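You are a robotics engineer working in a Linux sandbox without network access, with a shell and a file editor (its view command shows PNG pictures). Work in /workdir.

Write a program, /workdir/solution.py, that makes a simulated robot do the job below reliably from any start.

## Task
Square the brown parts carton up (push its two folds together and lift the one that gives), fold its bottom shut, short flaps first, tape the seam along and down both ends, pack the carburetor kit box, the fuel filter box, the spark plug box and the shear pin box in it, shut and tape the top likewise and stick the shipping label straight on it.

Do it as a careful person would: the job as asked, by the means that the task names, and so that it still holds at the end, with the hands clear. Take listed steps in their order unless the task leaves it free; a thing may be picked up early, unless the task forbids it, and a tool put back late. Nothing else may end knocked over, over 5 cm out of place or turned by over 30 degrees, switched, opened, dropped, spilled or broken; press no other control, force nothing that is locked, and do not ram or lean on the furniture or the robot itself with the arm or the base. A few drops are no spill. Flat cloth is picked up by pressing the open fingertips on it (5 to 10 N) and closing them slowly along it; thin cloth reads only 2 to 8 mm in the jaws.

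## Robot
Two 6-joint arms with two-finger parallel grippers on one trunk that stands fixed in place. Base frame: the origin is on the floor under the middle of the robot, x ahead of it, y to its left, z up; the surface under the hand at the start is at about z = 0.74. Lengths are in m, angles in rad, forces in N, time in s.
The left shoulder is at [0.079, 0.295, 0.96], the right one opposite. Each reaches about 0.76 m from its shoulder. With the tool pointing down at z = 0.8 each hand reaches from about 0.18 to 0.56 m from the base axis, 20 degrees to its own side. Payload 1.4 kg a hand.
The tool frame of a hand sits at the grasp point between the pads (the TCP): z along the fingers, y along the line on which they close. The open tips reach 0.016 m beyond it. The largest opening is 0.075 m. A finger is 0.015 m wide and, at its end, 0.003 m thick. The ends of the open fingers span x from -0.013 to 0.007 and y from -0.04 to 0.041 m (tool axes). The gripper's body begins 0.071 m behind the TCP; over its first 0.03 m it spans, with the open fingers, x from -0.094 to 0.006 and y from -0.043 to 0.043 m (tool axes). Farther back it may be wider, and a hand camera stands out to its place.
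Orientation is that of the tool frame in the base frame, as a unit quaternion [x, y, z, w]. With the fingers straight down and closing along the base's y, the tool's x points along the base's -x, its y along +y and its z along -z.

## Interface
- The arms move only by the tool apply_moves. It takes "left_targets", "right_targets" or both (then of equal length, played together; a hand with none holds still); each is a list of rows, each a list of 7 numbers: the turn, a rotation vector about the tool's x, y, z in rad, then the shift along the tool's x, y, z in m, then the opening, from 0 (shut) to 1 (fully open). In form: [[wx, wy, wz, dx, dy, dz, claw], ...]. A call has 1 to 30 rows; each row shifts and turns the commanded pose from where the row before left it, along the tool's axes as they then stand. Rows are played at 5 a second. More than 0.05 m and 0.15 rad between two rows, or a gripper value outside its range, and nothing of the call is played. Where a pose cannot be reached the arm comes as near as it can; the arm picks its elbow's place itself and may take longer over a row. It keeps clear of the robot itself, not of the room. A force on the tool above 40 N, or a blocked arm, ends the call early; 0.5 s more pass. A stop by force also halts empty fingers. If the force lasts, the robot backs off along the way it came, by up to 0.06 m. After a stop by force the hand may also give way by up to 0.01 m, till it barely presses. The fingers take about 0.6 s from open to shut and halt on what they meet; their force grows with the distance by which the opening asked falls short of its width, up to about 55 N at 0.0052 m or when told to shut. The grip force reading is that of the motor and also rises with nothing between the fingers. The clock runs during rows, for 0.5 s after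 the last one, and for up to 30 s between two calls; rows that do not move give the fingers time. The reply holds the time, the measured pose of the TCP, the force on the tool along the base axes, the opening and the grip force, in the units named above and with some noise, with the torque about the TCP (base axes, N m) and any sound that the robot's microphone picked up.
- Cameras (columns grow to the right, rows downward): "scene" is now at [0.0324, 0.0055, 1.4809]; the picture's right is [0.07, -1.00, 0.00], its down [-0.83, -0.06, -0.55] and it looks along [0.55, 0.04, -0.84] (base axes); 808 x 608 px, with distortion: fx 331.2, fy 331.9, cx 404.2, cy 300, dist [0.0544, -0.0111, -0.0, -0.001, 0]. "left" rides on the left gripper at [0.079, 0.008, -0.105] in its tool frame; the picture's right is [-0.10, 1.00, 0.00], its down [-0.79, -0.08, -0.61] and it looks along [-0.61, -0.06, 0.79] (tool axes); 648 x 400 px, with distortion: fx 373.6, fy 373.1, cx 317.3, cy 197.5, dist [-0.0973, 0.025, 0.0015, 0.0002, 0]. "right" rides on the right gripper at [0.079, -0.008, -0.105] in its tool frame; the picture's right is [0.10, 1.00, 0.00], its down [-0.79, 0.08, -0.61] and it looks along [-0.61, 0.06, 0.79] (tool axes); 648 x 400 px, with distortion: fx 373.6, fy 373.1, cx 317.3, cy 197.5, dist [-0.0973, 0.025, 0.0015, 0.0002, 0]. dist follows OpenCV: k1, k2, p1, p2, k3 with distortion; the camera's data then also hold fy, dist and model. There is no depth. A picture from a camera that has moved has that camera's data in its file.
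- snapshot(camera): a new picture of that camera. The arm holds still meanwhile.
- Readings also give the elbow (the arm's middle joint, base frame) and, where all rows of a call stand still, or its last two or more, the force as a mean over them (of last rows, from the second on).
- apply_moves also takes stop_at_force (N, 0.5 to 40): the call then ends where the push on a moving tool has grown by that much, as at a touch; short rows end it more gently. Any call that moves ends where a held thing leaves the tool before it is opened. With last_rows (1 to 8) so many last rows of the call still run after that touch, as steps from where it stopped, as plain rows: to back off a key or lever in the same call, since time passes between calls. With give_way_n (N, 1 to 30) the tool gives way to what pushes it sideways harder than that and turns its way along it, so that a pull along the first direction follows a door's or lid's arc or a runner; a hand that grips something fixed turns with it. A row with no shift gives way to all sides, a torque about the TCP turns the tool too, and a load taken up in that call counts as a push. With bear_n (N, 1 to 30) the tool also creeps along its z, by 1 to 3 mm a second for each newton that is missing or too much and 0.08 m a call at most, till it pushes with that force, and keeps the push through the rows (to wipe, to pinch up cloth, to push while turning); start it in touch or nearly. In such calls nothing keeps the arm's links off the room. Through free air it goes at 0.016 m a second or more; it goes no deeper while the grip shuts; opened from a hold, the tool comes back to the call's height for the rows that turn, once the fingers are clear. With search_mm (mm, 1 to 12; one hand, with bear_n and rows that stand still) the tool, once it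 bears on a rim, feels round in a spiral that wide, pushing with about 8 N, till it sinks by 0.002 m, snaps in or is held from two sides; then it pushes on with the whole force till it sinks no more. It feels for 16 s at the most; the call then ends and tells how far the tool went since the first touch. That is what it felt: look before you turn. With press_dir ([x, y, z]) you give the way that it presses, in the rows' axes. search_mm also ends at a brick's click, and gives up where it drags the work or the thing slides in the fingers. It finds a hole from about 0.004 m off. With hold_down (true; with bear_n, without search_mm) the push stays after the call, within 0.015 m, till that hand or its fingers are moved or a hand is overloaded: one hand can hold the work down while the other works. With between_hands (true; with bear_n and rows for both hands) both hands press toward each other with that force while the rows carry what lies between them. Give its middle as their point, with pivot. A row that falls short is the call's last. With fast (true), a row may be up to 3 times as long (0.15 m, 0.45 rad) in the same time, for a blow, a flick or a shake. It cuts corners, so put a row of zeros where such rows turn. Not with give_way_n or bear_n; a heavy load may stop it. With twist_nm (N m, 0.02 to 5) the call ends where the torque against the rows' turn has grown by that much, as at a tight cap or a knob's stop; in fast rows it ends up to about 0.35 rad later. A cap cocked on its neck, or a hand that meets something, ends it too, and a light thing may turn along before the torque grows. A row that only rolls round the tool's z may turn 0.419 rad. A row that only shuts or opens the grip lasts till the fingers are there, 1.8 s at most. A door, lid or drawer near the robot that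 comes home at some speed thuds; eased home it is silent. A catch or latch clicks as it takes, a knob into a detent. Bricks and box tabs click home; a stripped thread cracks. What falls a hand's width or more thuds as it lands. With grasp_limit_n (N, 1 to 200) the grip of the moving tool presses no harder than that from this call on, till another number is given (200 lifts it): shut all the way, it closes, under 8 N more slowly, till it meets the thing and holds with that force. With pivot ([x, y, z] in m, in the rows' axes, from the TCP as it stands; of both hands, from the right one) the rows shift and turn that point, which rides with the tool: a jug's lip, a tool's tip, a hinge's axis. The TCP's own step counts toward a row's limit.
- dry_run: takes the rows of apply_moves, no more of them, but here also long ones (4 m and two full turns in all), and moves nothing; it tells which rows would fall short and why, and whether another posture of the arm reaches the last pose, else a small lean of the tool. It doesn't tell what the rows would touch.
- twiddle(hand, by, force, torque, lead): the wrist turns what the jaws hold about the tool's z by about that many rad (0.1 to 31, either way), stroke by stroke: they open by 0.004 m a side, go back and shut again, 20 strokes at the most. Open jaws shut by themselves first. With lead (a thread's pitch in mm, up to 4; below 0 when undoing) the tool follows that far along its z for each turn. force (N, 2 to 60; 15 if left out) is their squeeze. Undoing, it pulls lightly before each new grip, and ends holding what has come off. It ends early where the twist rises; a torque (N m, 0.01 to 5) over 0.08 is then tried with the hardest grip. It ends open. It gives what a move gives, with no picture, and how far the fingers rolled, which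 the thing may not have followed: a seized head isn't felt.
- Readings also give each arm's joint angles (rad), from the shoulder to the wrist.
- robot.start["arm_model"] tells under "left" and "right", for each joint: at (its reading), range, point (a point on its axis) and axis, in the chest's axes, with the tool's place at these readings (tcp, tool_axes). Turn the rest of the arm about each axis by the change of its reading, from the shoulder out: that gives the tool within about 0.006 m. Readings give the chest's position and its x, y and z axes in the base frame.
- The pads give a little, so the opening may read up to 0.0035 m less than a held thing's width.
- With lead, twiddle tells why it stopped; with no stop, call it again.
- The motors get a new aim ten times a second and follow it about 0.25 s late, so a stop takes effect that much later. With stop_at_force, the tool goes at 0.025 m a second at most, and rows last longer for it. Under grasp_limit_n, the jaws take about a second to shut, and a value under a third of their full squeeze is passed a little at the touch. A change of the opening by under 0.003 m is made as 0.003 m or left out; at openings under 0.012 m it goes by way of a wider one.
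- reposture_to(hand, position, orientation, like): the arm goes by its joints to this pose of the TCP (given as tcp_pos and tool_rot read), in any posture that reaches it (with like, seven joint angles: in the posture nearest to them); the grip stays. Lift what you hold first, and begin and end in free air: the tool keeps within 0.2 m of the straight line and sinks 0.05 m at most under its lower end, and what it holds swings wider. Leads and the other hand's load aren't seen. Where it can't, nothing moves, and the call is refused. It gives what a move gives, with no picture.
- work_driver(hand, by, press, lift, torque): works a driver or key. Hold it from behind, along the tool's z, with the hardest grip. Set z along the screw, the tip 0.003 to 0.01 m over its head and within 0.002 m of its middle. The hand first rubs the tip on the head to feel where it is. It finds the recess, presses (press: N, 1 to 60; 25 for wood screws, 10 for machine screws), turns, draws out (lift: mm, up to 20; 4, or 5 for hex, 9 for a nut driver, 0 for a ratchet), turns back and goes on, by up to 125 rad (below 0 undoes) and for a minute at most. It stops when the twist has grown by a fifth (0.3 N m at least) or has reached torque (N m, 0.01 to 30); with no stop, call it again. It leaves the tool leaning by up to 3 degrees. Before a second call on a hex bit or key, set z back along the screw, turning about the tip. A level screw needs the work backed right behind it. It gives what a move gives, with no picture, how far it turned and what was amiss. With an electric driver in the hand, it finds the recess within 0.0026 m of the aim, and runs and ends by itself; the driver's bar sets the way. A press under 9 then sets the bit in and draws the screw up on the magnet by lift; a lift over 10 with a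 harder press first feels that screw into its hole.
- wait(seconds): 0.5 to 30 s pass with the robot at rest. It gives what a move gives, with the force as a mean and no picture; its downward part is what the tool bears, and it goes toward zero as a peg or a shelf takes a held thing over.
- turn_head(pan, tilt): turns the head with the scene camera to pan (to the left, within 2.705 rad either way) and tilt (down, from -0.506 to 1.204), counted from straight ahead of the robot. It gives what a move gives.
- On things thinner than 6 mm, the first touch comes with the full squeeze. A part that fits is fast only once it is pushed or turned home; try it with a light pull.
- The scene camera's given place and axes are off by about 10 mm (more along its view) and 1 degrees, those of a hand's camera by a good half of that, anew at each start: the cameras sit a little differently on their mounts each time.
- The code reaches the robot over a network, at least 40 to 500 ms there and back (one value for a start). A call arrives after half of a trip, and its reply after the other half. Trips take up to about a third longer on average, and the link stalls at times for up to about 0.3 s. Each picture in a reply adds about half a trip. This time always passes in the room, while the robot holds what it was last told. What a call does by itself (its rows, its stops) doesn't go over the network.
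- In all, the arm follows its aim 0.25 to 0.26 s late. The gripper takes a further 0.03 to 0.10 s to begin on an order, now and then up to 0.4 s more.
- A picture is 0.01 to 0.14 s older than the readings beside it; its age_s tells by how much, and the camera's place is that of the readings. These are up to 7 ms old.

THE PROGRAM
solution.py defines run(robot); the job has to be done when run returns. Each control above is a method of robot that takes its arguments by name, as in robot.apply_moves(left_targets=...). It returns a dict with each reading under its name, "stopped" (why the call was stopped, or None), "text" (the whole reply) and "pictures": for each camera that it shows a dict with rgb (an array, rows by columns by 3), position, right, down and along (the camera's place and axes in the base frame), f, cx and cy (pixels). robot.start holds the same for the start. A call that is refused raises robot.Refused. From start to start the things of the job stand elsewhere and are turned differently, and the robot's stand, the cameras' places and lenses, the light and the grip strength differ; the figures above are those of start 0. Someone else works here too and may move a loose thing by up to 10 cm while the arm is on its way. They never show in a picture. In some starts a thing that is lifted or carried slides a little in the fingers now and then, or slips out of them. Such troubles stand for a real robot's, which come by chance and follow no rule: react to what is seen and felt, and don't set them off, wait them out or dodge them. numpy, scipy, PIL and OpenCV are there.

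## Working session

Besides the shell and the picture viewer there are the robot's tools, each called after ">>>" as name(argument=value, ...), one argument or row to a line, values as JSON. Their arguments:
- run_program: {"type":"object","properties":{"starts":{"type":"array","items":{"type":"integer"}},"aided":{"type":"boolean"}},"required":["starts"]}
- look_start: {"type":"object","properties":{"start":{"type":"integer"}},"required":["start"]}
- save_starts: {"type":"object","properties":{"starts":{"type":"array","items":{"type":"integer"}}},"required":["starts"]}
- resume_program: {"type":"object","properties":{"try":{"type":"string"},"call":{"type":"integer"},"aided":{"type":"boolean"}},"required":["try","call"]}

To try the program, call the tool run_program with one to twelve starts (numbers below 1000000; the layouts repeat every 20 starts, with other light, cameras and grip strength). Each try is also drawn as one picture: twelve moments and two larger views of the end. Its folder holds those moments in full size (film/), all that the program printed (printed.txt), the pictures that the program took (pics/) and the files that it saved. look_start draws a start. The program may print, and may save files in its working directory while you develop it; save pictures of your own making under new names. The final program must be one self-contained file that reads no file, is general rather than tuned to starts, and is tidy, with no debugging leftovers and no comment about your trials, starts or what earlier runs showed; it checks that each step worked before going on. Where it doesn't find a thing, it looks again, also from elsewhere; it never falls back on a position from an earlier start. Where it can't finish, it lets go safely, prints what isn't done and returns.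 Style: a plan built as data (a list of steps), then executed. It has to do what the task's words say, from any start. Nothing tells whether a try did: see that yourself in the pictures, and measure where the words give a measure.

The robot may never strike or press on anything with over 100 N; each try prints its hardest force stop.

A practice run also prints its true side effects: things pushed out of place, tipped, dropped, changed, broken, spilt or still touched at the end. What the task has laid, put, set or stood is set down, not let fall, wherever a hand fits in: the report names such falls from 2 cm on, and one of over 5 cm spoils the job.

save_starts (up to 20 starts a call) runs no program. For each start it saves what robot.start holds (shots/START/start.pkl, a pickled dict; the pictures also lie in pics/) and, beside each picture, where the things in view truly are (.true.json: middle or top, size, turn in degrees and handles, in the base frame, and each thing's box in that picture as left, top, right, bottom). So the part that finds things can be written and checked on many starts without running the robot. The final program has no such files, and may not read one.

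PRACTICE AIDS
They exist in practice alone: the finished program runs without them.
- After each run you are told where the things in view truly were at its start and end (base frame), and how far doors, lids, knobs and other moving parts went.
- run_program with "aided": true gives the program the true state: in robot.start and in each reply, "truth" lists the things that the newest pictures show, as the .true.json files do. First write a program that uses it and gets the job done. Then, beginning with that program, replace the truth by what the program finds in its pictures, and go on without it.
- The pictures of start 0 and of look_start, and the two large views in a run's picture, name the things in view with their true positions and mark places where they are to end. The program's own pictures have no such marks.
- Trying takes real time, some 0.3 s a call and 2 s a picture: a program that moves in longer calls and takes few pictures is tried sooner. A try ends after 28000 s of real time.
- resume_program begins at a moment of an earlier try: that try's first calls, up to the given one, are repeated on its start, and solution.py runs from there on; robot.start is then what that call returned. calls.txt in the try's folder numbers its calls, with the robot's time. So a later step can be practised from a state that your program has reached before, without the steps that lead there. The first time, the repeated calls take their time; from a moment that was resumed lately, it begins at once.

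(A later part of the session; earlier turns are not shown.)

```bash
cd /workdir; cat src/60_job.py src/90_plan.py
```

```text
# ---------------------------------------------------------------------------------------------
# The scene
# ---------------------------------------------------------------------------------------------

PARK = {side: Goal(vec(.26, side * .5, 1.03), tool(side * 30, 25), 1) for side in (1, -1)}
SURVEY = [(.24, -.26, .92, 80, 65, 95), (.48, -.28, .97, 50, 15, -50), (.41, -.12, .94, 10, 60, -110),
          (.38, -.36, .94, 10, 70, -20), (.37, -.17, .92, 10, 70, 15), (.28, .10, .91, 15, 70, 55),
          (.42, -.04, .95, -35, 70, -60), (.49, -.01, 1.04, 85, 60, 85)]
LOOKOUTS = [(0, 1.), (-.5, 1.15), (.5, 1.15), (-.9, 1.15), (.9, 1.15)]      # the head's pan and tilt
UNSEEN = [upright(vec(.55, 0), 0, .6, 1.4, .09), upright(vec(.75, 0), 0, .3, 1.4, .4)]
POSES = {'working': (vec(.41, -.04, TABLE), -26), 'turning': (vec(.42, 0, TABLE), 0), 'labelling': (vec(.44, .04, TABLE), 10)}


class Job:
    """What is known about the things on the table."""

    def __init__(self, body):
        self.body = body
        self.flat, self.carton = FlatCarton(), None
        self.gun, self.label, self.boxes = Gun(), Label(), boxes()
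        self.gun_home = self.gun_spot = self.label_grip = self.leaflet = self.table = self.view = None
        self.poses = POSES          # the carton's places and bearings
        self.clutter = False        # the brown pixels of the leaflet, as the head sees it
        self.doubted = NOTHING      # where a thing seemed to have been moved; found there again, it was not

    def blocks(self, *without):
        """Blocks that fill the things which a hand must keep clear of."""
        things = [self.carton or self.flat, self.gun, *(box for box in self.boxes if not box.packed)]
        blocks = [thing.block() for thing in things if thing.place is not None and thing not in without]
        if self.label.place is not None and self.label not in without:
            blocks += [self.label.feeder(), self.label.block()]
        return blocks + [self.leaflet or UNSEEN[1]]

    def travel(self, arm, goal, *without):
        self.body.travel(arm, goal, self.blocks(*without))

    def park(self, *arms):
        for arm in arms or self.body.arms:
            if size(arm.point() - PARK[arm.side].place) > .02:
                holds_label = arm is self.body.right and self.label_grip
                self.travel(arm, replace(PARK[arm.side], grip=0 if holds_label else 1))
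            self.body.reset_aim(arm)

    def find(self, *things):
        """Find things with the head's camera; if need be, to the sides and past a stretched arm."""
        body, missing = self.body, list(things)
        for attempt, (pan, tilt) in enumerate(LOOKOUTS):
            if attempt:
                body.call('turn_head', pan=pan, tilt=tilt)
            if abs(pan) > .5:
                arm = body.left if pan > 0 else body.right
                self.travel(arm, Goal(vec(.56, arm.side * .27, 1.1), tool(0, 70)))
            view = self.view = body.look()
            if abs(pan) > .5:
                self.park(arm)
            for thing in list(missing):
                fit = thing.find(view, [self.gun.block()] if thing in self.boxes and self.gun.place is not None else [])
                note('find', thing.name, fit and (thing.place, float(thing.bearing), round(fit.quality * 100), round(fit.seen * 100)))  #DEV
                if fit:
                    missing.remove(thing)
            if not missing:
                break
        if attempt:
            body.call('turn_head', pan=0, tilt=1.)
        if missing:
            raise Trouble(f'the {missing[0].name} is not to be seen')

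    def confirm(self, thing):
        """Look past the waiting hands whether a thing that was just found still shows where it did."""
        views = self.view, self.body.look()
        near = covered(views[1], [thing.block().grown(.06)]) & ~hidden(views[0]) & ~hidden(views[1])
        before, now = map(thing.evidence, views)
        changed = sum((near & (a > .5) & ~binary_dilation(b > -.5, iterations=3)).sum()
                      for a, b in ((before, now), (now, before)))
        note('confirm', thing.name, int(changed))  #DEV
        if changed > 150 and size(thing.place - self.doubted) > .005:
            self.doubted = thing.place
            raise Trouble(f'the {thing.name} has been moved')

    def see_carton(self, flaps=None):
        """Find the standing carton, whose flaps should be at these angles."""
        carton = self.carton
        if flaps is not None:
            carton.flaps = np.array(flaps, float)
        self.view = self.body.look()
        fit = carton.find(self.view, [self.gun.block()] if not self.body.right.load else [], self.clutter)
        note('carton', carton.place[:2], float(carton.bearing), float(carton.shear), carton.flaps, round(fit.quality * 100), DEV.carton_error(carton))  #DEV
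        if fit.quality < .85:
            raise Trouble('the carton does not stand as it should')
        return carton


def poses_beside(label, right):
    """The carton's poses, moved left as far as the gun and the right hand need to clear the label's feeder."""
    def shifted(name, room, turn=0):
        place, bearing = POSES[name]
        poses = [(place + Y * shift, bearing + turn * shift) for shift in np.arange(0, .061, .01)]
        return max(poses, key=lambda pose: min(.03, room(*pose)))

    def gun_room(place, bearing):
        zones = upright(place, bearing, .24, .17, .1), upright(place + level(bearing) * .13, bearing, .1, .07, .1)
        return min(zone.floor_gap(label.feeder()) for zone in zones)

    def hand_room(height, pitch, place, bearing):
        hand = arm_balls(right.side, palm(right, at_height(place, height), bearing, pitch).joints(right.side), WIDEST)
        return min(label.feeder().gap(hand), label.block().gap(hand)) - .005

    return {'working': shifted('working', gun_room, 80), 'turning': shifted('turning', partial(hand_room, .8, -17)),
            'labelling': shifted('labelling', partial(hand_room, .82, 16))}


def survey(job):
    """Look round with all cameras, calibrate them and the arms, and find everything."""
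    body, views = job.body, []
    for arm in body.arms:
        body.travel(arm, PARK[arm.side], UNSEEN)
    for pan, tilt in ((.4, .9), (-.4, .9), (0, .7), (0, 1.)):
        body.call('turn_head', pan=pan, tilt=tilt)
        views.append(body.look())
    for arm in body.arms:
        for x, y, z, bearing, tilt, roll in SURVEY:
            flip = -arm.side
            body.travel(arm, Goal(vec(x, flip * y, z), tool(flip * bearing, tilt, flip * roll)), UNSEEN)
            body.wait(.5)
            views.append(body.look(arm))
        body.travel(arm, PARK[arm.side], UNSEEN)
    calibration = Calibration(views)
    body.calibrate(calibration.result())
    job.leaflet = find_leaflet(calibration.points[calibration.sure_marks()])
    job.find(job.gun, job.flat, job.label, *job.boxes)
    job.poses = poses_beside(job.label, body.right)
    view, flat = body.look(), job.flat.block()
    brown = (tinted(view, BROWN) > 0) & ~hidden(view, [flat.grown(.015)])
    job.table = find_table(view, [block.grown(.01) for block in job.blocks()[:-1]])
    note('table', job.table.middle - job.table.axes[:, 0] * .375, heading(job.table.axes[:, 0]))  #DEV
    job.clutter = binary_dilation(brown & hidden(view, [job.leaflet or UNSEEN[1]]))


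# ---------------------------------------------------------------------------------------------
# The plan
# ---------------------------------------------------------------------------------------------

@dataclass
class Step:
    """After trouble in a step, the job is taken up again `back` steps earlier."""
    what: str
    do: callable
    arguments: tuple = ()
    back: int = 0


def shutting(end, *bends):
    return [Step(f'fold the short {end} flaps', fold_short_flaps, (bends,)),
            Step(f'fold the long {end} flaps', fold_long_flaps, back=1)]


def taping(end):
    return [Step(f'turn the tape gun round for the {end}', turn_gun),
            Step(f'take the tape gun for the {end}', take_gun, back=1),
            Step(f'tape the {end}', tape, back=2),
            Step('lay the tape gun down', put_gun),
            Step(f'check the {end} tape', check_tape, back=4)]


PLAN = [
    Step('look round', survey),
    Step('move the boxes out of the way', clear_work_area),
    Step('raise a flap of the flat carton', raise_flap),
    Step('take the carton by that flap', pinch_flap, back=1),
    Step('square the carton', unfold, back=2),
    Step('stand it bottom up', stand_up, back=3),
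    *shutting('bottom', 140, 140),
    *taping('bottom'),
    Step('bring the carton to the middle', shift_carton, ('turning',)),
    Step('tip it on its end', quarter_turn, (1,)),
    Step('tip it upright', quarter_turn, (2,)),
    Step('bring it back for packing', shift_carton, ('working',)),
    Step('spread the near top flap', spread_near_flap),
    *[Step(f'pack the {box.name}', pack, (number,)) for number, box in enumerate(boxes())],
    *shutting('top', 128, 138),
    *taping('top'),
    Step('put the tape gun back', return_gun),
    Step('turn the carton for the label', shift_carton, ('labelling',)),
    Step('take the label', take_label),
    Step('lay the label on the carton', lay_label, back=1),
    Step('press the label on', press_label),
]
ATTEMPTS = 4


def withdraw(job, arm):
    """Stop pushing and lift a hand off the work."""
    if arm.load and arm.opening < .01:
        arm.load = arm.put_back = None
    here = arm.here()
    lifted = [arm.ease(here.shifted(Z * rise), .1) for rise in (.03, .08)]
    job.body.go(arm, here, *[goal for goal in lifted if leeway(goal.joints(arm.side)) > 0], step=.02)
    job.body.reset_aim(arm)


def set_aside(job, arm):
    if arm.put_back:
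        arm.put_back()
    job.park(arm)


def let_go(job):
    """Set down what the hands hold and take them out of the way; tells whether that worked."""
    for _ in range(ATTEMPTS):
        troubles = []
        for action in (withdraw, set_aside):
            for arm in sorted(job.body.arms, key=lambda arm: bool(arm.put_back)):
                try:
                    action(job, arm)
                except Trouble as trouble:
                    troubles.append(trouble)
                    print(f'While letting go: {trouble}.')
        if not troubles:
            return True
    return False


def carry_out(job, number, troubles):
    """Do a step; returns the number of the next one, or None if the job cannot go on."""
    step = PLAN[number]
    try:
        step.do(job, *step.arguments)
        return number + 1
    except Trouble as trouble:
        print(f'Trying to {step.what}: {trouble}.')
        DEV.trouble(trouble)  #DEV
    troubles[number] += 1
    if let_go(job) and troubles[number] < ATTEMPTS:
        return number - step.back
    if job.label_grip:
        job.body.right.put_back = partial(return_label, job)
        let_go(job)
    print('Not done:', '; '.join(step.what for step in PLAN[number:]) + '.')
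    return None


def run(robot):
    job, troubles, number = Job(Body(robot)), Counter(), 0
    while number is not None and number < len(PLAN):
        number = carry_out(job, number, troubles)
    if number is not None:
        print('The carton is packed, taped and labelled.')
```

```bash
cd /workdir; cat src/50_things.py | sed -n 250,462p; cat src/68_turn.py
```

```text
    """The label, lying level. The bearing points away from the end that overhangs its feeder."""
    place: np.ndarray = None
    bearing: float = 0.
    height: float = TABLE + .075
    laid: bool = False
    name = 'shipping label'
    LENGTH, WIDTH = .114, .076

    def block(self, values=None):
        x, y, bearing = (*self.place[:2], self.bearing) if values is None else values
        return upright((x, y), bearing, self.LENGTH, self.WIDTH, 0, self.height)

    def shape(self, values):
        return [self.block(values).corners()]

    def feeder(self):
        return upright(self.place + level(self.bearing) * .026, self.bearing, .125, .125, .075)

    @staticmethod
    def evidence(view):
        _, saturation, brightness = cv2.split(balanced(view))
        white = np.minimum((brightness - 1.35) / .25, (.25 - saturation) / .05).clip(-1, 1)
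        return without_holes(white) if view.side else without_lettering(view, white)

    def find(self, view, blocks=()):
        far = self.place is not None and ~covered(view, [self.block().grown(.12)])
        fit = search(view, self.evidence(view), self.shape, self.height, range(0, 180, 15), hidden(view, blocks) | far)
        if fit:
            self.place = at_height(fit.values, self.height)
            self.bearing = nearest(fit.values[2], heading(self.place) / 2, 180)
        return fit

    def refine(self, view, by_size=False):
        """Fit it again, near where it is thought to be. From close by, its size can also tell its height."""
        ray = unit(at_height(self.place, self.height) - view.place) * by_size
        fit = Fit(view, self.evidence(view), lambda values: [self.block(values[:3]).corners() + ray * values[3]],
                  [(*self.place[:2], self.bearing, 0)], (.008, .008, 5, .02), hidden(view))
        self.place, self.bearing = at_height(fit.values, self.height) + ray * fit.values[3], fit.values[2]
        self.height = self.place[2]
        return fit


@dataclass(eq=False)
class FlatCarton:
    """The folded carton. The bearing points from its bottom flaps to its top flaps."""
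    place: np.ndarray = None
    bearing: float = 0.
    name = 'flat carton'

    def block(self, values=None):
        x, y, bearing = (*self.place[:2], self.bearing) if values is None else values
        return upright((x, y), bearing, .256, .361, .009)

    @property
    def middle(self):
        return self.place

    def point(self, ahead, left, up):
        return self.place + spin(Z, self.bearing) @ vec(ahead, left, up)

    def way_to(self, spot):
        return size(spot.place - self.place) + abs(spot.bearing - self.bearing) / 500

    def toward(self, spot, share):
        """Part way to a spot. It turns late, when it is clear of its old neighbours."""
        return FlatCarton(self.place + (spot.place - self.place) * share,
                          self.bearing + (spot.bearing - self.bearing) * share ** 2)

    @staticmethod
    def evidence(view):
        return cv2.morphologyEx(np.minimum(tinted(view, BROWN), -Gun.evidence(view)), cv2.MORPH_CLOSE, np.ones((5, 5)))

    def find(self, view, blocks=()):
        fit = search(view, self.evidence(view), lambda values: [self.block(values).corners()], TABLE + .009,
                     range(-90, 90, 6), hidden(view, blocks))
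        if fit:
            self.place, self.bearing = at_height(fit.values, TABLE), nearest(fit.values[2], 0, 180)
        return fit


@dataclass(eq=False)
class Carton:
    """The squared carton. The bearing runs along its seam, away from the robot.

    `flaps` are the angles of the near, far, left and right flap of the end that is being shut:
    0 is in line with the wall, 90 is shut. `quarters` counts the quarter turns from bottom up.
    """
    place: np.ndarray
    bearing: float
    flaps: np.ndarray
    quarters: int = 0
    shear: float = 0.
    name = 'carton'
    LENGTH, WIDTH, HEIGHT, FLAP, BOARD = .21, .15, .106, .075, .0037

    @property
    def along(self):
        return level(self.bearing)

    @property
    def across(self):
        return level(self.bearing + 90)

    @property
    def middle(self):
        return at_height(self.place, TABLE + (.129, .109, .0567)[self.quarters])

    def point(self, along, across, up):
        """A point, counted from the middle of the shut upper face."""
        return self.middle + self.along * along + self.across * across + Z * (self.HEIGHT / 2 + self.BOARD + up)

    def block(self):
        if self.quarters == 1:
            return upright(self.place - self.along * .036, self.bearing, .19, .165, .22)
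        height = self.point(0, 0, self.FLAP * max(0, *map(cos, self.flaps)))[2] - TABLE
        near, far, left, right = (self.FLAP * sin(max(0, -angle)) for angle in self.flaps)
        return upright(self.place + (self.along * (far - near) + self.across * (left - right)) / 2, self.bearing,
                       .22 + near + far, .16 + left + right, height)

    def faces(self, eye):
        """The floor, the walls and the flaps, in the order in which they cover each other."""
        rim = np.array([X * along * (self.LENGTH + self.BOARD) + level(90 + self.shear) * across * (self.WIDTH + self.BOARD)
                        + Z * self.HEIGHT for along, across in ((-1, -1), (-1, 1), (1, 1), (1, -1))]) / 2
        drop, walls, flaps = Z * (.181 if self.quarters == 0 else .109), [], []
        for k, angle in zip((0, 2, 1, 3), self.flaps):
            a, b = rim[k], rim[(k + 1) % 4]
            walls.append([a - drop, b - drop, b, a])
            slot, rise = unit(b - a) * .002, Z * self.BOARD * (sin(angle) / 2 - (k % 2 == 0))
            a, b = a + slot + rise, b - slot + rise
            reach = (Z * cos(angle) + unit(np.cross(slot, Z)) * sin(angle)) * (self.FLAP + self.BOARD / 2 * sin(angle))
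            flaps.append([a, b, b + reach, a + reach])
        axes = spin(Z, self.bearing) @ spin(Y, -90 * (self.quarters == 1))
        floor, walls, flaps = (self.middle + np.array(part) @ axes.T for part in ([rim - drop], walls, flaps))
        return [*floor, *(face for part in (walls, flaps)
                          for face in sorted(part, key=lambda face: -size(face[2:].mean(0) - eye)))]

    def find(self, view, blocks=(), clutter=False):
        def posed(values):
            return replace(self, place=at_height(values, TABLE), bearing=values[2],
                           shear=values[3] * (self.quarters != 1), flaps=values[4:] if len(values) > 4 else self.flaps)

        evidence, unknown = without_holes(tinted(view, BROWN)), hidden(view, blocks) | clutter
        places = [view.on_level(patch.mean(0), self.point(0, 0, -.04)[2])[0]
                  for patch in patches(np.where(unknown, 0, evidence), 3000)]
        places = [self.place] + [place for place in places if size((place - self.place)[:2]) < .16]
        count = 4 if self.quarters == 1 else 8
        starts = [np.r_[place[:2], self.bearing + turn, 0, self.flaps][:count] for place in places for turn in (-15, 0, 15)]
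        fit = CartonFit(view, evidence, lambda values: posed(values).faces(view.place), starts,
                        (.008, .008, 5, 5, 10, 10, 10, 10)[:count], unknown)
        vars(self).update(vars(posed(fit.values)))
        return fit

    def shows_tape(self, view, alongs, z):
        """Whether the centre line is more colourful than the card beside it, at each of these places."""
        spots = np.array([at_height(self.place + self.along * along, z) for along in alongs])
        saturation = cv2.blur(balanced(view)[..., 1], (3, 3))
        on, left, right = (saturation[tuple(view.pixels(spots + self.across * aside).round().astype(int).T[::-1])]
                           for aside in (0, .05, -.05))
        note('tape', (on - np.maximum(left, right)) / 10)  #DEV
        return on > np.maximum(left, right) + .15


def find_leaflet(marks):
    """The leaning board with the instructions, as the plane that holds the most marks."""
    marks = marks[(marks[:, 2] > TABLE + .02) & (marks[:, 2] < TABLE + .3) & (marks[:, 0] < .9)]
    best = []
    for bearing in range(-70, 71):
        axes = spin(Z, bearing) @ spin(Y, 27)
        depths = marks @ axes[:, 0]
        for depth in np.arange(.1, .5, .004) - TABLE * sin(27) + .25:
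            on = np.abs(depths - depth) < .005
            if on.sum() > len(best):
                best, found = marks[on], (axes, depth)
    if len(best) < 20:
        return None
    axes, depth = found
    across = np.percentile(best @ axes[:, 1], (3, 97)).mean()
    middle = axes @ vec(depth, across, (TABLE + .133 - depth * axes[2, 0]) / axes[2, 2])
    return Block(middle, axes, vec(.004, .23, .155))


def find_table(view, blocks):
    """Lay the outline of the table top over the edges of the grey that the head sees."""
    step, depth, width = .005, 150, 270
    _, saturation, brightness = cv2.split(balanced(view))
    grey = np.minimum((.25 - saturation) / .1, (.55 - np.abs(np.log(brightness))) / .2).clip(0, 1)
    layers = np.dstack([np.log(view.rgb + 10.), grey]).astype(np.float32)
    layers[hidden(view, blocks) | binary_dilation(view.rgb.max(2) == 0, iterations=3)] = np.nan
    cells = np.arange(-200, 200) * step

    def best(bearing):
        spots = vec(.55, -.05, TABLE) + cells[:, None, None] * level(bearing) + cells[:, None] * level(bearing + 90)
        pixels = view.pixels(spots).reshape(*spots.shape[:2], 2).astype(np.float32)
        above = cv2.remap(layers, pixels, None, cv2.INTER_LINEAR, borderValue=[np.nan] * 4)
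        score = .6 * cv2.blur(np.nan_to_num(above[..., 3] - .5), (width, depth))
        for axis, half, side in ((0, depth // 2, (width, 1)), (1, width // 2, (1, depth))):
            contrast = np.minimum(np.linalg.norm(np.gradient(above[..., :3], axis=axis), axis=2) / .1, 1)
            for way in (-1, 1):
                edge = np.nan_to_num(contrast * np.roll(above[..., 3], 2 * way, axis))
                score += np.roll(cv2.blur(edge, side), -way * half, axis)
        peak = np.unravel_index(score.argmax(), score.shape)
        return score[peak], upright(spots[peak], bearing, depth * step, width * step, 0)

    return max(map(best, np.arange(-60, 61, 1.)), key=lambda pair: pair[0])[1]


def boxes():
    return [Box('carburetor kit box', (.100, .054, .034), (200, 245, .3)),
            Box('fuel filter box', (.085, .042, .042), (90, 150, .24)),
            Box('spark plug box', (.088, .050, .026), (41, 66, .4)),
            Box('shear pin box', (.070, .045, .030), RED)]


# ---------------------------------------------------------------------------------------------
# Carrying the carton between both hands
# ---------------------------------------------------------------------------------------------

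def palm(arm, place, bearing, pitch, out=0., squeeze=0., lift=0.):
    """An open hand with the outer face of a finger flat on a long wall of a carton at this place.

    To stand farther `out`, it closes its fingers, which spares it room on its other side.
    """
    outward, closed = level(bearing + 90) * arm.side, max(0, out - .012)
    return Goal(place + outward * (Carton.WIDTH / 2 + Carton.BOARD + out - closed),
                tool(bearing, pitch) @ spin(X, 18 * arm.side), 1 - 2 * closed / WIDEST,
                Z * lift - outward * squeeze, vec(-.022, -arm.side * .052, -.02))


def carry(job, height, pitch, path, squeeze=7):
    """Squeeze the carton between both hands, take it through (place, bearing, pitch) and let go."""
    body, carton = job.body, job.carton
    start = at_height(carton.place, height), carton.bearing

    def hands(*poses, step=.012):
        body.move({arm: [palm(arm, *pose) for pose in poses] for arm in body.arms}, step=step, swing=.1)

    def palms():
        return np.array([arm.point(palm(arm, *start, 0).at) for arm in body.arms])

    for arm in body.arms:
        job.travel(arm, palm(arm, start[0] + Z * .02, start[1], min(pitch, 45), .045))
    hands((*start, pitch, .04), step=.025)
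    hands((*start, pitch, .025), (*start, pitch, .012), (*start, pitch, .005), (*start, pitch, 0, squeeze))
    body.look()  #DEV
    offset = palms().mean(0) - start[0]
    for pose in path[:-1]:
        note('span', size(np.subtract(*palms())))  #DEV
        if not .135 < size(np.subtract(*palms())) < .185:
            raise Trouble('the carton is not between the hands')
        hands((*pose, 0, squeeze, .5))
    body.look()  #DEV
    place, bearing, pitch = path[-1]
    carton.place, carton.bearing = at_height(place, TABLE), bearing
    place = place + at_height(place + offset - palms().mean(0), 0).clip(-.015, .015)
    note('lag', offset, place - path[-1][0])  #DEV
    hands((place + Z * .015, bearing, pitch, 0, squeeze, .5), (place - Z * .006, bearing, pitch, 0, squeeze))
    hands((place, bearing, pitch, .012), (place, bearing, pitch, .045))
    hands((place + Z * .02, bearing, max(pitch, 16), .045), step=.025)


def shift_carton(job, purpose):
    """Bring the carton to its pose for a purpose."""
    (place, bearing), carton = job.poses[purpose], job.see_carton()
    height = max(carton.middle[2] + .008, TABLE + .082)
    carry(job, height, 16, [(at_height(carton.place + (place - carton.place) * share, height + .018 * (share < 1)),
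                             carton.bearing + (bearing - carton.bearing) * share, 16) for share in (0, .5, .99, 1)])
    job.park()
    job.see_carton()


def keep_in_place(job, purpose='working', distance=.025, angles=(-4, 6)):
    """Find the carton, and bring it back to its pose if it has strayed."""
    (place, bearing), carton = job.poses[purpose], job.see_carton()
    if size(carton.place - place) > distance or not angles[0] < carton.bearing - bearing < angles[1]:
        shift_carton(job, purpose)
    return carton


def count_quarters(job):
    """See how far the carton has been tipped. Its outline hardly tells, but the tape on its upper face does."""
    carton = job.carton
    carton.quarters = 2
    middle, far = job.see_carton([0] * 4).shows_tape(job.view, (-.03, .075), TABLE + .183)
    carton.quarters, carton.flaps = (0, np.full(4, 90.)) if middle else (1 if far else 2, np.zeros(4))
    return carton.quarters


def quarter_turn(job, quarters):
    """Tip the carton a quarter turn away from the robot, in the air."""
    if count_quarters(job) >= quarters:
        return
    (place, bearing), carton = job.poses['turning'], keep_in_place(job, 'turning', .045, (-12, 12))
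    low, high, end = ((.865, .925, .849), (.86, .90, .80))[carton.quarters]
    path = [(at_height(carton.place, (low + high) / 2), carton.bearing, 68)]
    path += [(at_height(place, high), bearing, pitch) for pitch in (56, 37, 19, 0)]
    carry(job, low, 68, path + [(at_height(place, end), bearing, -17)], 9)
    job.park()
    if count_quarters(job) < quarters:
        raise Trouble('the carton has swung back between the hands')
```

```bash
cd /workdir; cat src/40_body.py; cat dev/stub.py; cat dev/st; sed -n 1,200p dev/harness.py
```

```text
# ---------------------------------------------------------------------------------------------
# Moving and looking
# ---------------------------------------------------------------------------------------------

class Body:
    """The robot, commanded in true places."""

    def __init__(self, robot):
        self.robot = robot
        self.left, self.right = self.arms = Arm('left', 1), Arm('right', -1)
        self.errors = {side: Calibration.USUAL[part] for side, part in Calibration.PART.items()}
        self.heard = ''
        for arm in self.arms:
            arm.read(robot.start)
            arm.relax(robot.start)

    def call(self, name, **arguments):
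        try:
            reply = getattr(self.robot, name)(**arguments)
        except self.robot.Refused as refusal:
            raise Trouble(f'the robot refused a move ({refusal})') from refusal
        if 'left_tcp_pos' in reply:
            for arm in self.arms:
                arm.read(reply)
        self.heard += ''.join(line for line in reply['text'].splitlines() if 'heard' in line)
        return reply

    def other(self, arm):
        return self.right if arm is self.left else self.left

    def wait(self, seconds):
        self.call('wait', seconds=seconds)

    def calibrate(self, errors):
        self.errors = errors
        for arm in self.arms:
            arm.offset, arm.flex = errors[arm.side][6:12], errors[arm.side][12:18]

    def look(self, arm=None):
        """A picture from the head, or from a hand."""
        camera = arm.name if arm else 'scene'
        view = View(self.call('snapshot', camera=camera)['pictures'][camera], arm)
        view.place, view.axes = view.pose(self.errors[view.side])
        view.robot = np.concatenate([each.balls()[:FINGER_BALLS if each is arm else None] for each in self.arms])
        return view

    def play(self, tracks, **options):
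        """Send {arm: [(TCP, axes, grip), ...]} as rows."""
        count = max(map(len, tracks.values()))
        tracks = {arm: [(*arm.aim, arm.grip), *track, *track[-1:] * (count - len(track))] for arm, track in tracks.items()}
        for start in range(0, count, 30):
            parts = {arm: track[start:start + 31] for arm, track in tracks.items()}
            reply = self.call('apply_moves', **options, **{arm.name + '_targets': as_rows(part) for arm, part in parts.items()})
            shortfalls = re.findall(r'(left|right) hand out of reach.*row (\d+).*short by ([\d.]+) m', reply['text'])
            for arm, part in parts.items():
                row = min((int(row) for _, row, _ in shortfalls), default=len(part) - 1)
                (old_point, old_turn, _), (point, turn, arm.grip) = part[row - 1:row + 1]
                short = sum(float(short) for name, _, short in shortfalls if name == arm.name)
                share = max(0, 1 - short / max(1e-6, size(point - old_point)))
                arm.aim = old_point + (point - old_point) * share, blend(old_turn, turn, share)
                if reply['stopped']:
                    arm.relax(reply)
                if reply['stopped'] or shortfalls:
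                    arm.aim_known = False
            if reply['stopped']:
                raise Trouble(f'a move ended early ({reply["stopped"]})')
            if shortfalls and any(size(track[-1][0] - arm.aim[0]) > .015 for arm, track in tracks.items()):
                raise Trouble(f'the {shortfalls[0][0]} hand falls short of its goal')
            if shortfalls:
                break

    def reset_aim(self, arm):
        """In free air, give a hand its commanded pose anew, as it is only roughly known after a stop."""
        if not arm.aim_known:
            self.call('reposture_to', hand=arm.name, position=arm.aim[0].tolist(),
                      orientation=Rotation.from_matrix(arm.aim[1]).as_quat().tolist(),
                      like=np.insert(arm.aim_joints(), 2, 0).tolist())
            arm.aim_known = True

    def move(self, goals, step=.03, swing=.12, **options):
        """Take the hands along straight lines through {arm: [goal, ...]}, in step with each other."""
        tracks = {arm: [(*arm.aim, arm.grip)] for arm in goals}
        for k in range(max(map(len, goals.values()))):
            ends, rows = {}, 1
            for arm, track in tracks.items():
                goal = goals[arm][min(k, len(goals[arm]) - 1)]
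                point, turn = chain(arm.side, arm.command(goal))[:2]
                ends[arm] = point, turn, track[-1][2] if goal.grip is None else goal.grip
                rows = max(rows, math.ceil(size(point - track[-1][0]) / step),
                           math.ceil(size(to_rotvec(track[-1][1].T @ turn)) / swing))
            for arm, (point, turn, grip) in ends.items():
                old_point, old_turn, _ = tracks[arm][-1]
                tracks[arm] += [(old_point + (point - old_point) * share, blend(old_turn, turn, share), grip)
                                for share in np.arange(1, rows + 1) / rows]
        self.play({arm: track[1:] for arm, track in tracks.items()}, **options)

    def go(self, arm, *goals, **options):
        self.move({arm: list(goals)}, **options)

    def set_grip(self, arm, grip, **options):
        self.play({arm: [(*arm.aim, grip)] * 3}, **options)

    def release(self, arm, grip):
        arm.load = arm.put_back = None
        self.set_grip(arm, grip)

    def travel(self, arm, goal, blocks=(), step=.04):
        """Take a hand through free air to a goal, by its joints and clear of everything."""
        end = arm.command(arm.ease(goal))
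        grip = arm.grip if goal.grip is None else goal.grip
        route = find_route(arm, arm.aim_joints(), end, self.other(arm).balls(), blocks)
        track = []
        for a, b in zip(route, route[1:]):
            for rows in range(1, 200):
                poses = [chain(arm.side, q)[:2] for q in np.linspace(a, b, rows + 1)]
                if all(size(p[0] - q[0]) < step and np.trace(p[1].T @ q[1]) > 1 + 2 * math.cos(3.5 * step)
                       for p, q in zip(poses, poses[1:])):
                    break
            track += [(*pose, grip) for pose in poses[1:]]
        self.play({arm: track})

    def creep(self, arm, *goals):
        """Go from goal to goal and make up for the joints' friction; returns what that adds."""
        trim = NOTHING
        for goal in goals:
            self.go(arm, goal.shifted(trim), step=.01)
            miss = goal.place - arm.point(goal.at)
            trim = (trim + .5 * miss).clip(-.012, .012)
            note('miss', miss)  #DEV
        return trim


def as_rows(track):
    return [[*map(float, to_rotvec(old_turn.T @ turn)), *map(float, (point - old_point) @ old_turn), float(grip)]
            for (old_point, old_turn, _), (point, turn, grip) in zip(track, track[1:])]


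def clearance(balls, other, blocks):
    """How far an arm is from the table, the robot, the other arm and the blocks."""
    return min((balls[:, 2] - balls[:, 3]).min() - TABLE, body_gap(balls) + .015, ball_gap(balls, other) - .015,
               *(block.gap(balls) for block in blocks), 1)


def find_route(arm, start, end, other, blocks):
    """Joints to ask for, from start to end, so that the arm keeps clear, or as clear as at the two ends."""
    def room(q):
        return clearance(arm.balls(2 * q - arm.asked(q)), other, blocks)

    ends = [(q, room(q)) for q in (start, end)]

    def shortfall(route):
        worst = 0
        for a, b in zip(route, route[1:]):
            for q in np.linspace(a, b, 3 + int(np.abs(b - a).max() / .08))[1:]:
                needed = min(.03, *(gap + .08 * max(0, np.abs(q - near).max() - .1) - .003 for near, gap in ends))
                worst = max(worst, needed - room(q))
                if worst > best[0]:
                    return worst
        return worst

    def lifted(q, rise):
        point, turn = chain(arm.side, q)[:2]
        return np.clip(solve_joints(arm.side, point + Z * rise, turn), LOW + SPARE, HIGH - SPARE)

    routes = [[start, end]]
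    for rise in (.05, .1, .16, .23):
        routes += [[start, lifted((start + end) / 2, rise), end], [start, lifted(start, rise), end],
                   [start, lifted(end, rise), end], [start, lifted(start, rise), lifted(end, rise), end]]
    chance = np.random.default_rng(0)
    for _ in range(60):
        via = np.clip(lifted((start + end) / 2, .12) + chance.normal(0, .35, 6), LOW + SPARE, HIGH - SPARE)
        routes.append([start, lifted(start, .07), via, lifted(end, .07), end])
    best = (.02, None)
    for route in routes:
        best = min(best, (shortfall(route), route), key=lambda pair: pair[0])
        if best[0] <= 0:
            break
    if best[1] is None:
        raise Trouble(f'the {arm.name} hand finds no free way')
    return best[1]


import sys; sys.path.insert(0,'/workdir/dev'); import harness
def run(robot): harness.run(robot)
#!/usr/bin/env python3
"""st RUN [width]: per start, troubles and end"""
import sys,glob,re
W=int(sys.argv[2]) if len(sys.argv)>2 else 150
for r in sys.argv[1].split(','):
  for d in sorted(glob.glob(f'/workdir/runs/{r}_*'),key=lambda s:int(s.rsplit('start')[1])):
    out=[]; n='0'
    for l in open(d+'/log.txt'):
        m=re.match(r'#(\d+)',l); n=m.group(1) if m else n
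        if l.startswith('TROUBLE'): out.append(f"#{n} "+l[8:].strip().replace("Trouble(","").replace('a move ended early ','')[:W])
        elif l.startswith('  @') and out: out[-1]+=' @'+'<'.join(x for x in l[4:].strip().split(' < ') if not x.startswith(('play','move:','go:','carry_out')))[:60]
        elif l.startswith(('END','FAIL')): out.append(l.strip()[:W])
        elif 'While letting' in l: out.append(l.strip()[7:W])
    print(d.split('/')[-1],'\n    '.join(out))
"""dev runner: logs every call, saves views with truth, checkpoints before each step"""
import sys,os,pickle,time,traceback,glob,shutil
import numpy as np, cv2
np.set_printoptions(precision=3,suppress=True,linewidth=200)
sys.path.insert(0,'/workdir/build')
import core as C
I=lambda v:','.join(str(int(round(x))) for x in v)
class S: n=0; truth={}; fresh={}; f=None; job=None; step=''; raw=[]; t=0
def log(*a): print(*a,file=S.f,flush=True)
def fmt(x):
    if isinstance(x,(tuple,list)): return '('+' '.join(map(fmt,x))+')'
    if isinstance(x,np.ndarray): return '['+(I(x.ravel()*1e3) if abs(x).max()<1.3 else ','.join(f'{v:.1f}' for v in x.ravel()))+']'
    if isinstance(x,float): return f'{x*1e3:.0f}m' if abs(x)<1 else f'{x:.1f}'
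    return str(x)
def note(*a): log('    '+' '.join(map(fmt,a)))
def cstr(T):
    out=[]
    for n,t in T.items():
        if n=='carton':
            c=np.array(t['centre'])
            if 'carton back wall' in T: c=(c+T['carton back wall']['centre'])/2
            out.append(f"C[{I(c*1e3)}]y{t['yaw']:.0f}t{t['tilt']}")
        elif 'now' in t and abs(t['now'])>1.5 and 'back wall' not in n and 'right wall' not in n: out.append(f"{''.join(w[0] for w in n.split()[1:])}{t['now']:.0f}")
    return ' '.join(sorted(out))
def take(r):
    if r.get('truth') is not None:
        S.fresh={t['name'].replace('brown parts ',''):t for t in r['truth']}; S.truth.update(S.fresh)
    S.t=r.get('t',S.t)
def true_carton(c,T=None):
    T=T or S.truth; f=np.array(T['carton']['centre']); m=(f+T['carton back wall']['centre'])/2
    c.place=C.at_height(m,.74)
    if c.quarters!=1: c.bearing=float(C.nearest(T['carton']['yaw'],-25,180))
    c.shear=T['carton left wall']['now']-90
    names=['right bottom','left bottom','front bottom','back bottom'] if c.quarters==0 else ['left top','right top','front top','back top']
    c.flaps=np.array([T[f'carton {n} flap']['now'] for n in names],float)
    return c
S.true_carton=true_carton
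def carton_error(c):
    try: t=true_carton(C.replace(c)); return 'err',(c.place-t.place)[:2],round(c.bearing-t.bearing),'true',I(t.flaps)
    except Exception: return '?'
S.carton_error=carton_error
def gun_pose(arm,hold):
    t=S.fresh.get('red tape gun')
    if not t: return None
    h=np.array(t['handles'][0]); d=np.array(t['centre'])-h; G=arm.turn()@hold.turn.T
    w=C.unit(G[:,2]-C.unit(d)*(G[:,2]@C.unit(d))); Gt=C.frame(w,d)@C.frame(C.Z,C.vec(.0937,.0177,0)).T
    return h+Gt@C.Gun.ROLLER,G
def gun_error(arm,hold):
    p=gun_pose(arm,hold); return p and (p[0]-arm.point(hold.own(C.Gun.ROLLER)))@p[1]
def true_roller(run):
    p=gun_pose(run.body.right,C.TAPING_GRIP); c=true_carton(C.replace(run.carton))
    return p and (p[0]-c.point(0,0,0))@C.spin(C.Z,c.bearing)
S.gun_error,S.true_roller=gun_error,true_roller
def box_error(b):
    t=S.truth[b.name]; return (b.place-t['centre'])[:2],round(C.nearest(b.bearing-t['yaw'],0,180))
def box_in_hand(a,b):
    t=S.truth[b.name]; return (np.array(t['centre'])-a.point())@a.turn(),'tilt',t.get('tilt'),'z',t['centre'][2],'' if b.name in S.fresh else 'stale'
def packed(job):
    c=true_carton(C.replace(job.carton)); out=[]
    for b in job.boxes:
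        t=S.truth[b.name]
        if b.packed: out.append(f"{b.name[:2]} {I((np.array(t['centre'])-c.place)@C.spin(C.Z,c.bearing)*1e3-C.Z*(7.4+500*b.measures[2]))} y{C.nearest(t['yaw']-c.bearing,0,180):.0f} t{t.get('tilt')}"+('' if b.name in S.fresh else '?'))
    return '; '.join(out)
S.box_error,S.box_in_hand,S.packed=box_error,box_in_hand,packed
def label(job):
    t=S.truth['shipping label']; c=true_carton(C.replace(job.carton))
    return 'true',(np.array(t['centre'])-c.point(0,0,0))@C.spin(C.Z,c.bearing),round(C.nearest(t['yaw']+90-c.bearing,0,180)),t.get('tilt'),'' if 'shipping label' in S.fresh else 'stale'
S.label=label
def auto(robot):
    """the checkpoint that a resumed run starts from"""
    r=robot.start; start=os.getcwd().rsplit('_',1)[1]; best=None
    if 't' in r and r['t']<.01: return None
    for f in glob.glob(f'/workdir/runs/*_{start}/marks.txt'):
        for l in open(f):
            ck,*v=l.split(); v=np.array(v,float); d=abs(v[0]-r['t'])*.002+np.abs(v[1:]-np.r_[r['left_tcp_pos'],r['right_tcp_pos']]).sum()
            if best is None or d<=best[0]: best=d,os.path.dirname(f)+'/'+ck
    return best[1]
def gaps(body,a):
    j=S.job; b=a.balls(); out=[]
    if j is None or any(x.place is None for x in (j.label,j.gun,*j.boxes)): return
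    things={'leaflet':j.leaflet}
    if 'label' not in S.step or 'turn' in S.step: things.update(feeder=j.label.feeder(),label=j.label.block())
    if 'gun' not in S.step and 'tape' not in S.step: things['gun']=j.gun.block()
    if 'box' not in S.step: things.update({x.name[:4]:x.block() for x in j.boxes if not x.packed})
    g={n:x.gap(b) for n,x in things.items() if x is not None}
    g['body']=C.body_gap(C.arm_balls(a.side,C.solve_joints(a.side,*a.aim),a.opening))+.004; g['LR']=C.ball_gap(b,body.other(a).balls())
    out=[f'{n}{v*1e3:.0f}' for n,v in g.items() if v<.008]
    if out: log('    GAP',a.name[0],*out)
def patch():
    call,look=C.Body.call,C.Body.look
    def mycall(s,name,**kw):
        S.n+=1; r=call(s,name,**kw); take(r)
        if name=='snapshot': return r
        arms=[a for a in s.arms if a.name+'_targets' in kw]
        std=('t:','left_','right_','chest','head pan','left joints allow','right joints allow','stops so far','stopped in')
        extra=' / '.join(l for l in r['text'].split('\n') if not l.startswith(std))
        def aim(a):
            p,R=a.aim
            for row in kw[a.name+'_targets']: p,R=p+R@row[3:6],R@C.from_rotvec(row[:3])
            return p,R
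        old={a:a.aim for a in arms}
        for a in arms: a.aim=aim(a)
        log(f'#{S.n}',*([name] if not arms else []),*[f"{a.name[0].upper()} {I(a.point()*1e3)} e{I((np.array(r[a.name+'_tcp_pos'])-a.aim[0])*1e3)} o{a.opening*1e3:.0f}" for a in arms],(r['stopped'] or '')[:90],extra[:160],'|',cstr(S.fresh))
        for a in arms: gaps(s,a)
        for a in arms: a.aim=old[a]
        return r
    def mylook(s,arm=None,*a,**k):
        v=look(s,arm,*a,**k); name=arm.name if arm else 'scene'; log(f'#{S.n} look {name} |',cstr(S.fresh))
        v.n=S.n; d=dict(v.__dict__); d['rgb']=cv2.imencode('.png',v.rgb)[1]
        pickle.dump(dict(view=d,truth=dict(S.fresh),all=dict(S.truth),step=S.step,errors=s.errors),open(f'v{S.n:03d}_{name}.pkl','wb'))
        return v
    C.Body.call,C.Body.look,C.note=mycall,mylook,note; C.DEV=S
def load_view(f):
    d=pickle.load(open(f,'rb')); v=C.View.__new__(C.View); v.__dict__.update(d['view']); v.rgb=cv2.imdecode(v.rgb,1); v.truth=d['truth']; v.all=d['all']; v.step=d['step']; v.errors=d['errors']; return v
def trouble(e):
    log('TROUBLE',S.k,repr(e)[:230]); log('  @',' < '.join(f'{f.name}:{f.lineno}' for f in traceback.extract_tb(e.__traceback__)[::-1][:5]))
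    try: S.job.body.look()
    except Exception: pass
    if S.strict: raise RuntimeError('stop at trouble')
S.trouble=trouble
def run(robot,resume=None,stop=None,plan=None,after=None,strict=False,first=None):
    """resume: checkpoint file; stop: index of the first step that is not run"""
    C.print=lambda *a:log('  print:',' '.join(a)[:120])
    S.f=open('log.txt','a'); patch(); take(robot.start); k=0; S.strict=strict
    if plan: C.PLAN=plan
    shutil.copy('/workdir/build/core.py','core_used.py')
    resume=resume or auto(robot)
    if resume:
        job,k,S.n,T=pickle.load(open(resume,'rb')); S.truth={**T,**S.truth}; job.body.robot=robot
        for n,x in vars(C.Job(job.body)).items(): vars(job).setdefault(n,x)
        for a in job.body.arms:
            for n,x in vars(C.Arm(a.name,a.side)).items(): vars(a).setdefault(n,x)
            if isinstance(a.load,np.ndarray): a.load=C.TAPING_GRIP.load()
        old=[a.point() for a in job.body.arms]
        if 'left_tcp_pos' in robot.start:
            for a in job.body.arms: a.read(robot.start)
        log('resumed',resume,S.n,[I((a.point()-p)*1e3) for a,p in zip(job.body.arms,old)],'|',cstr(S.fresh))
    else: job=C.Job(C.Body(robot))
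    if first is not None: k=first
    S.job=job; t0=time.time(); end='done'; troubles=C.Counter(); fresh=True
    while True:
        if not fresh: r=job.body.call('wait',seconds=.5); print(f'ck{k:02d}_{S.n}.pkl',r['t'],*r['left_tcp_pos'],*r['right_tcp_pos'],file=open('marks.txt','a'))
        fresh=False; job.view=None; job.body.robot=None; pickle.dump((job,k,S.n,S.truth),open(f'ck{k:02d}_{S.n}.pkl','wb')); job.body.robot=robot
        if k==len(C.PLAN) or (stop is not None and k>=stop): break
        S.k=k; S.step=C.PLAN[k].what; log(f'== {k} {S.step} (call {S.n}, t {S.t:.0f})')
        try: k=C.carry_out(job,k,troubles)
        except Exception as e:
            end=f'FAIL {k} {e!r}'; log(end); log('  @',' < '.join(f'{f.name}:{f.lineno}' for f in traceback.extract_tb(e.__traceback__)[::-1][:5])); break
        if k is None: end=f'FAIL {S.k}'; break
    try:
        if after and end=='done': after(job)
    except Exception as e: end=f'FAIL after: {e!r}'; log(end); log('  @',' < '.join(f'{f.name}:{f.lineno}' for f in traceback.extract_tb(e.__traceback__)[::-1][:5]))
    try: job.body.look(); job.body.call('turn_head',pan=2.6,tilt=-.5)
    except Exception: pass
    log('END',end,f't {S.t:.0f} real {time.time()-t0:.0f}')
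```

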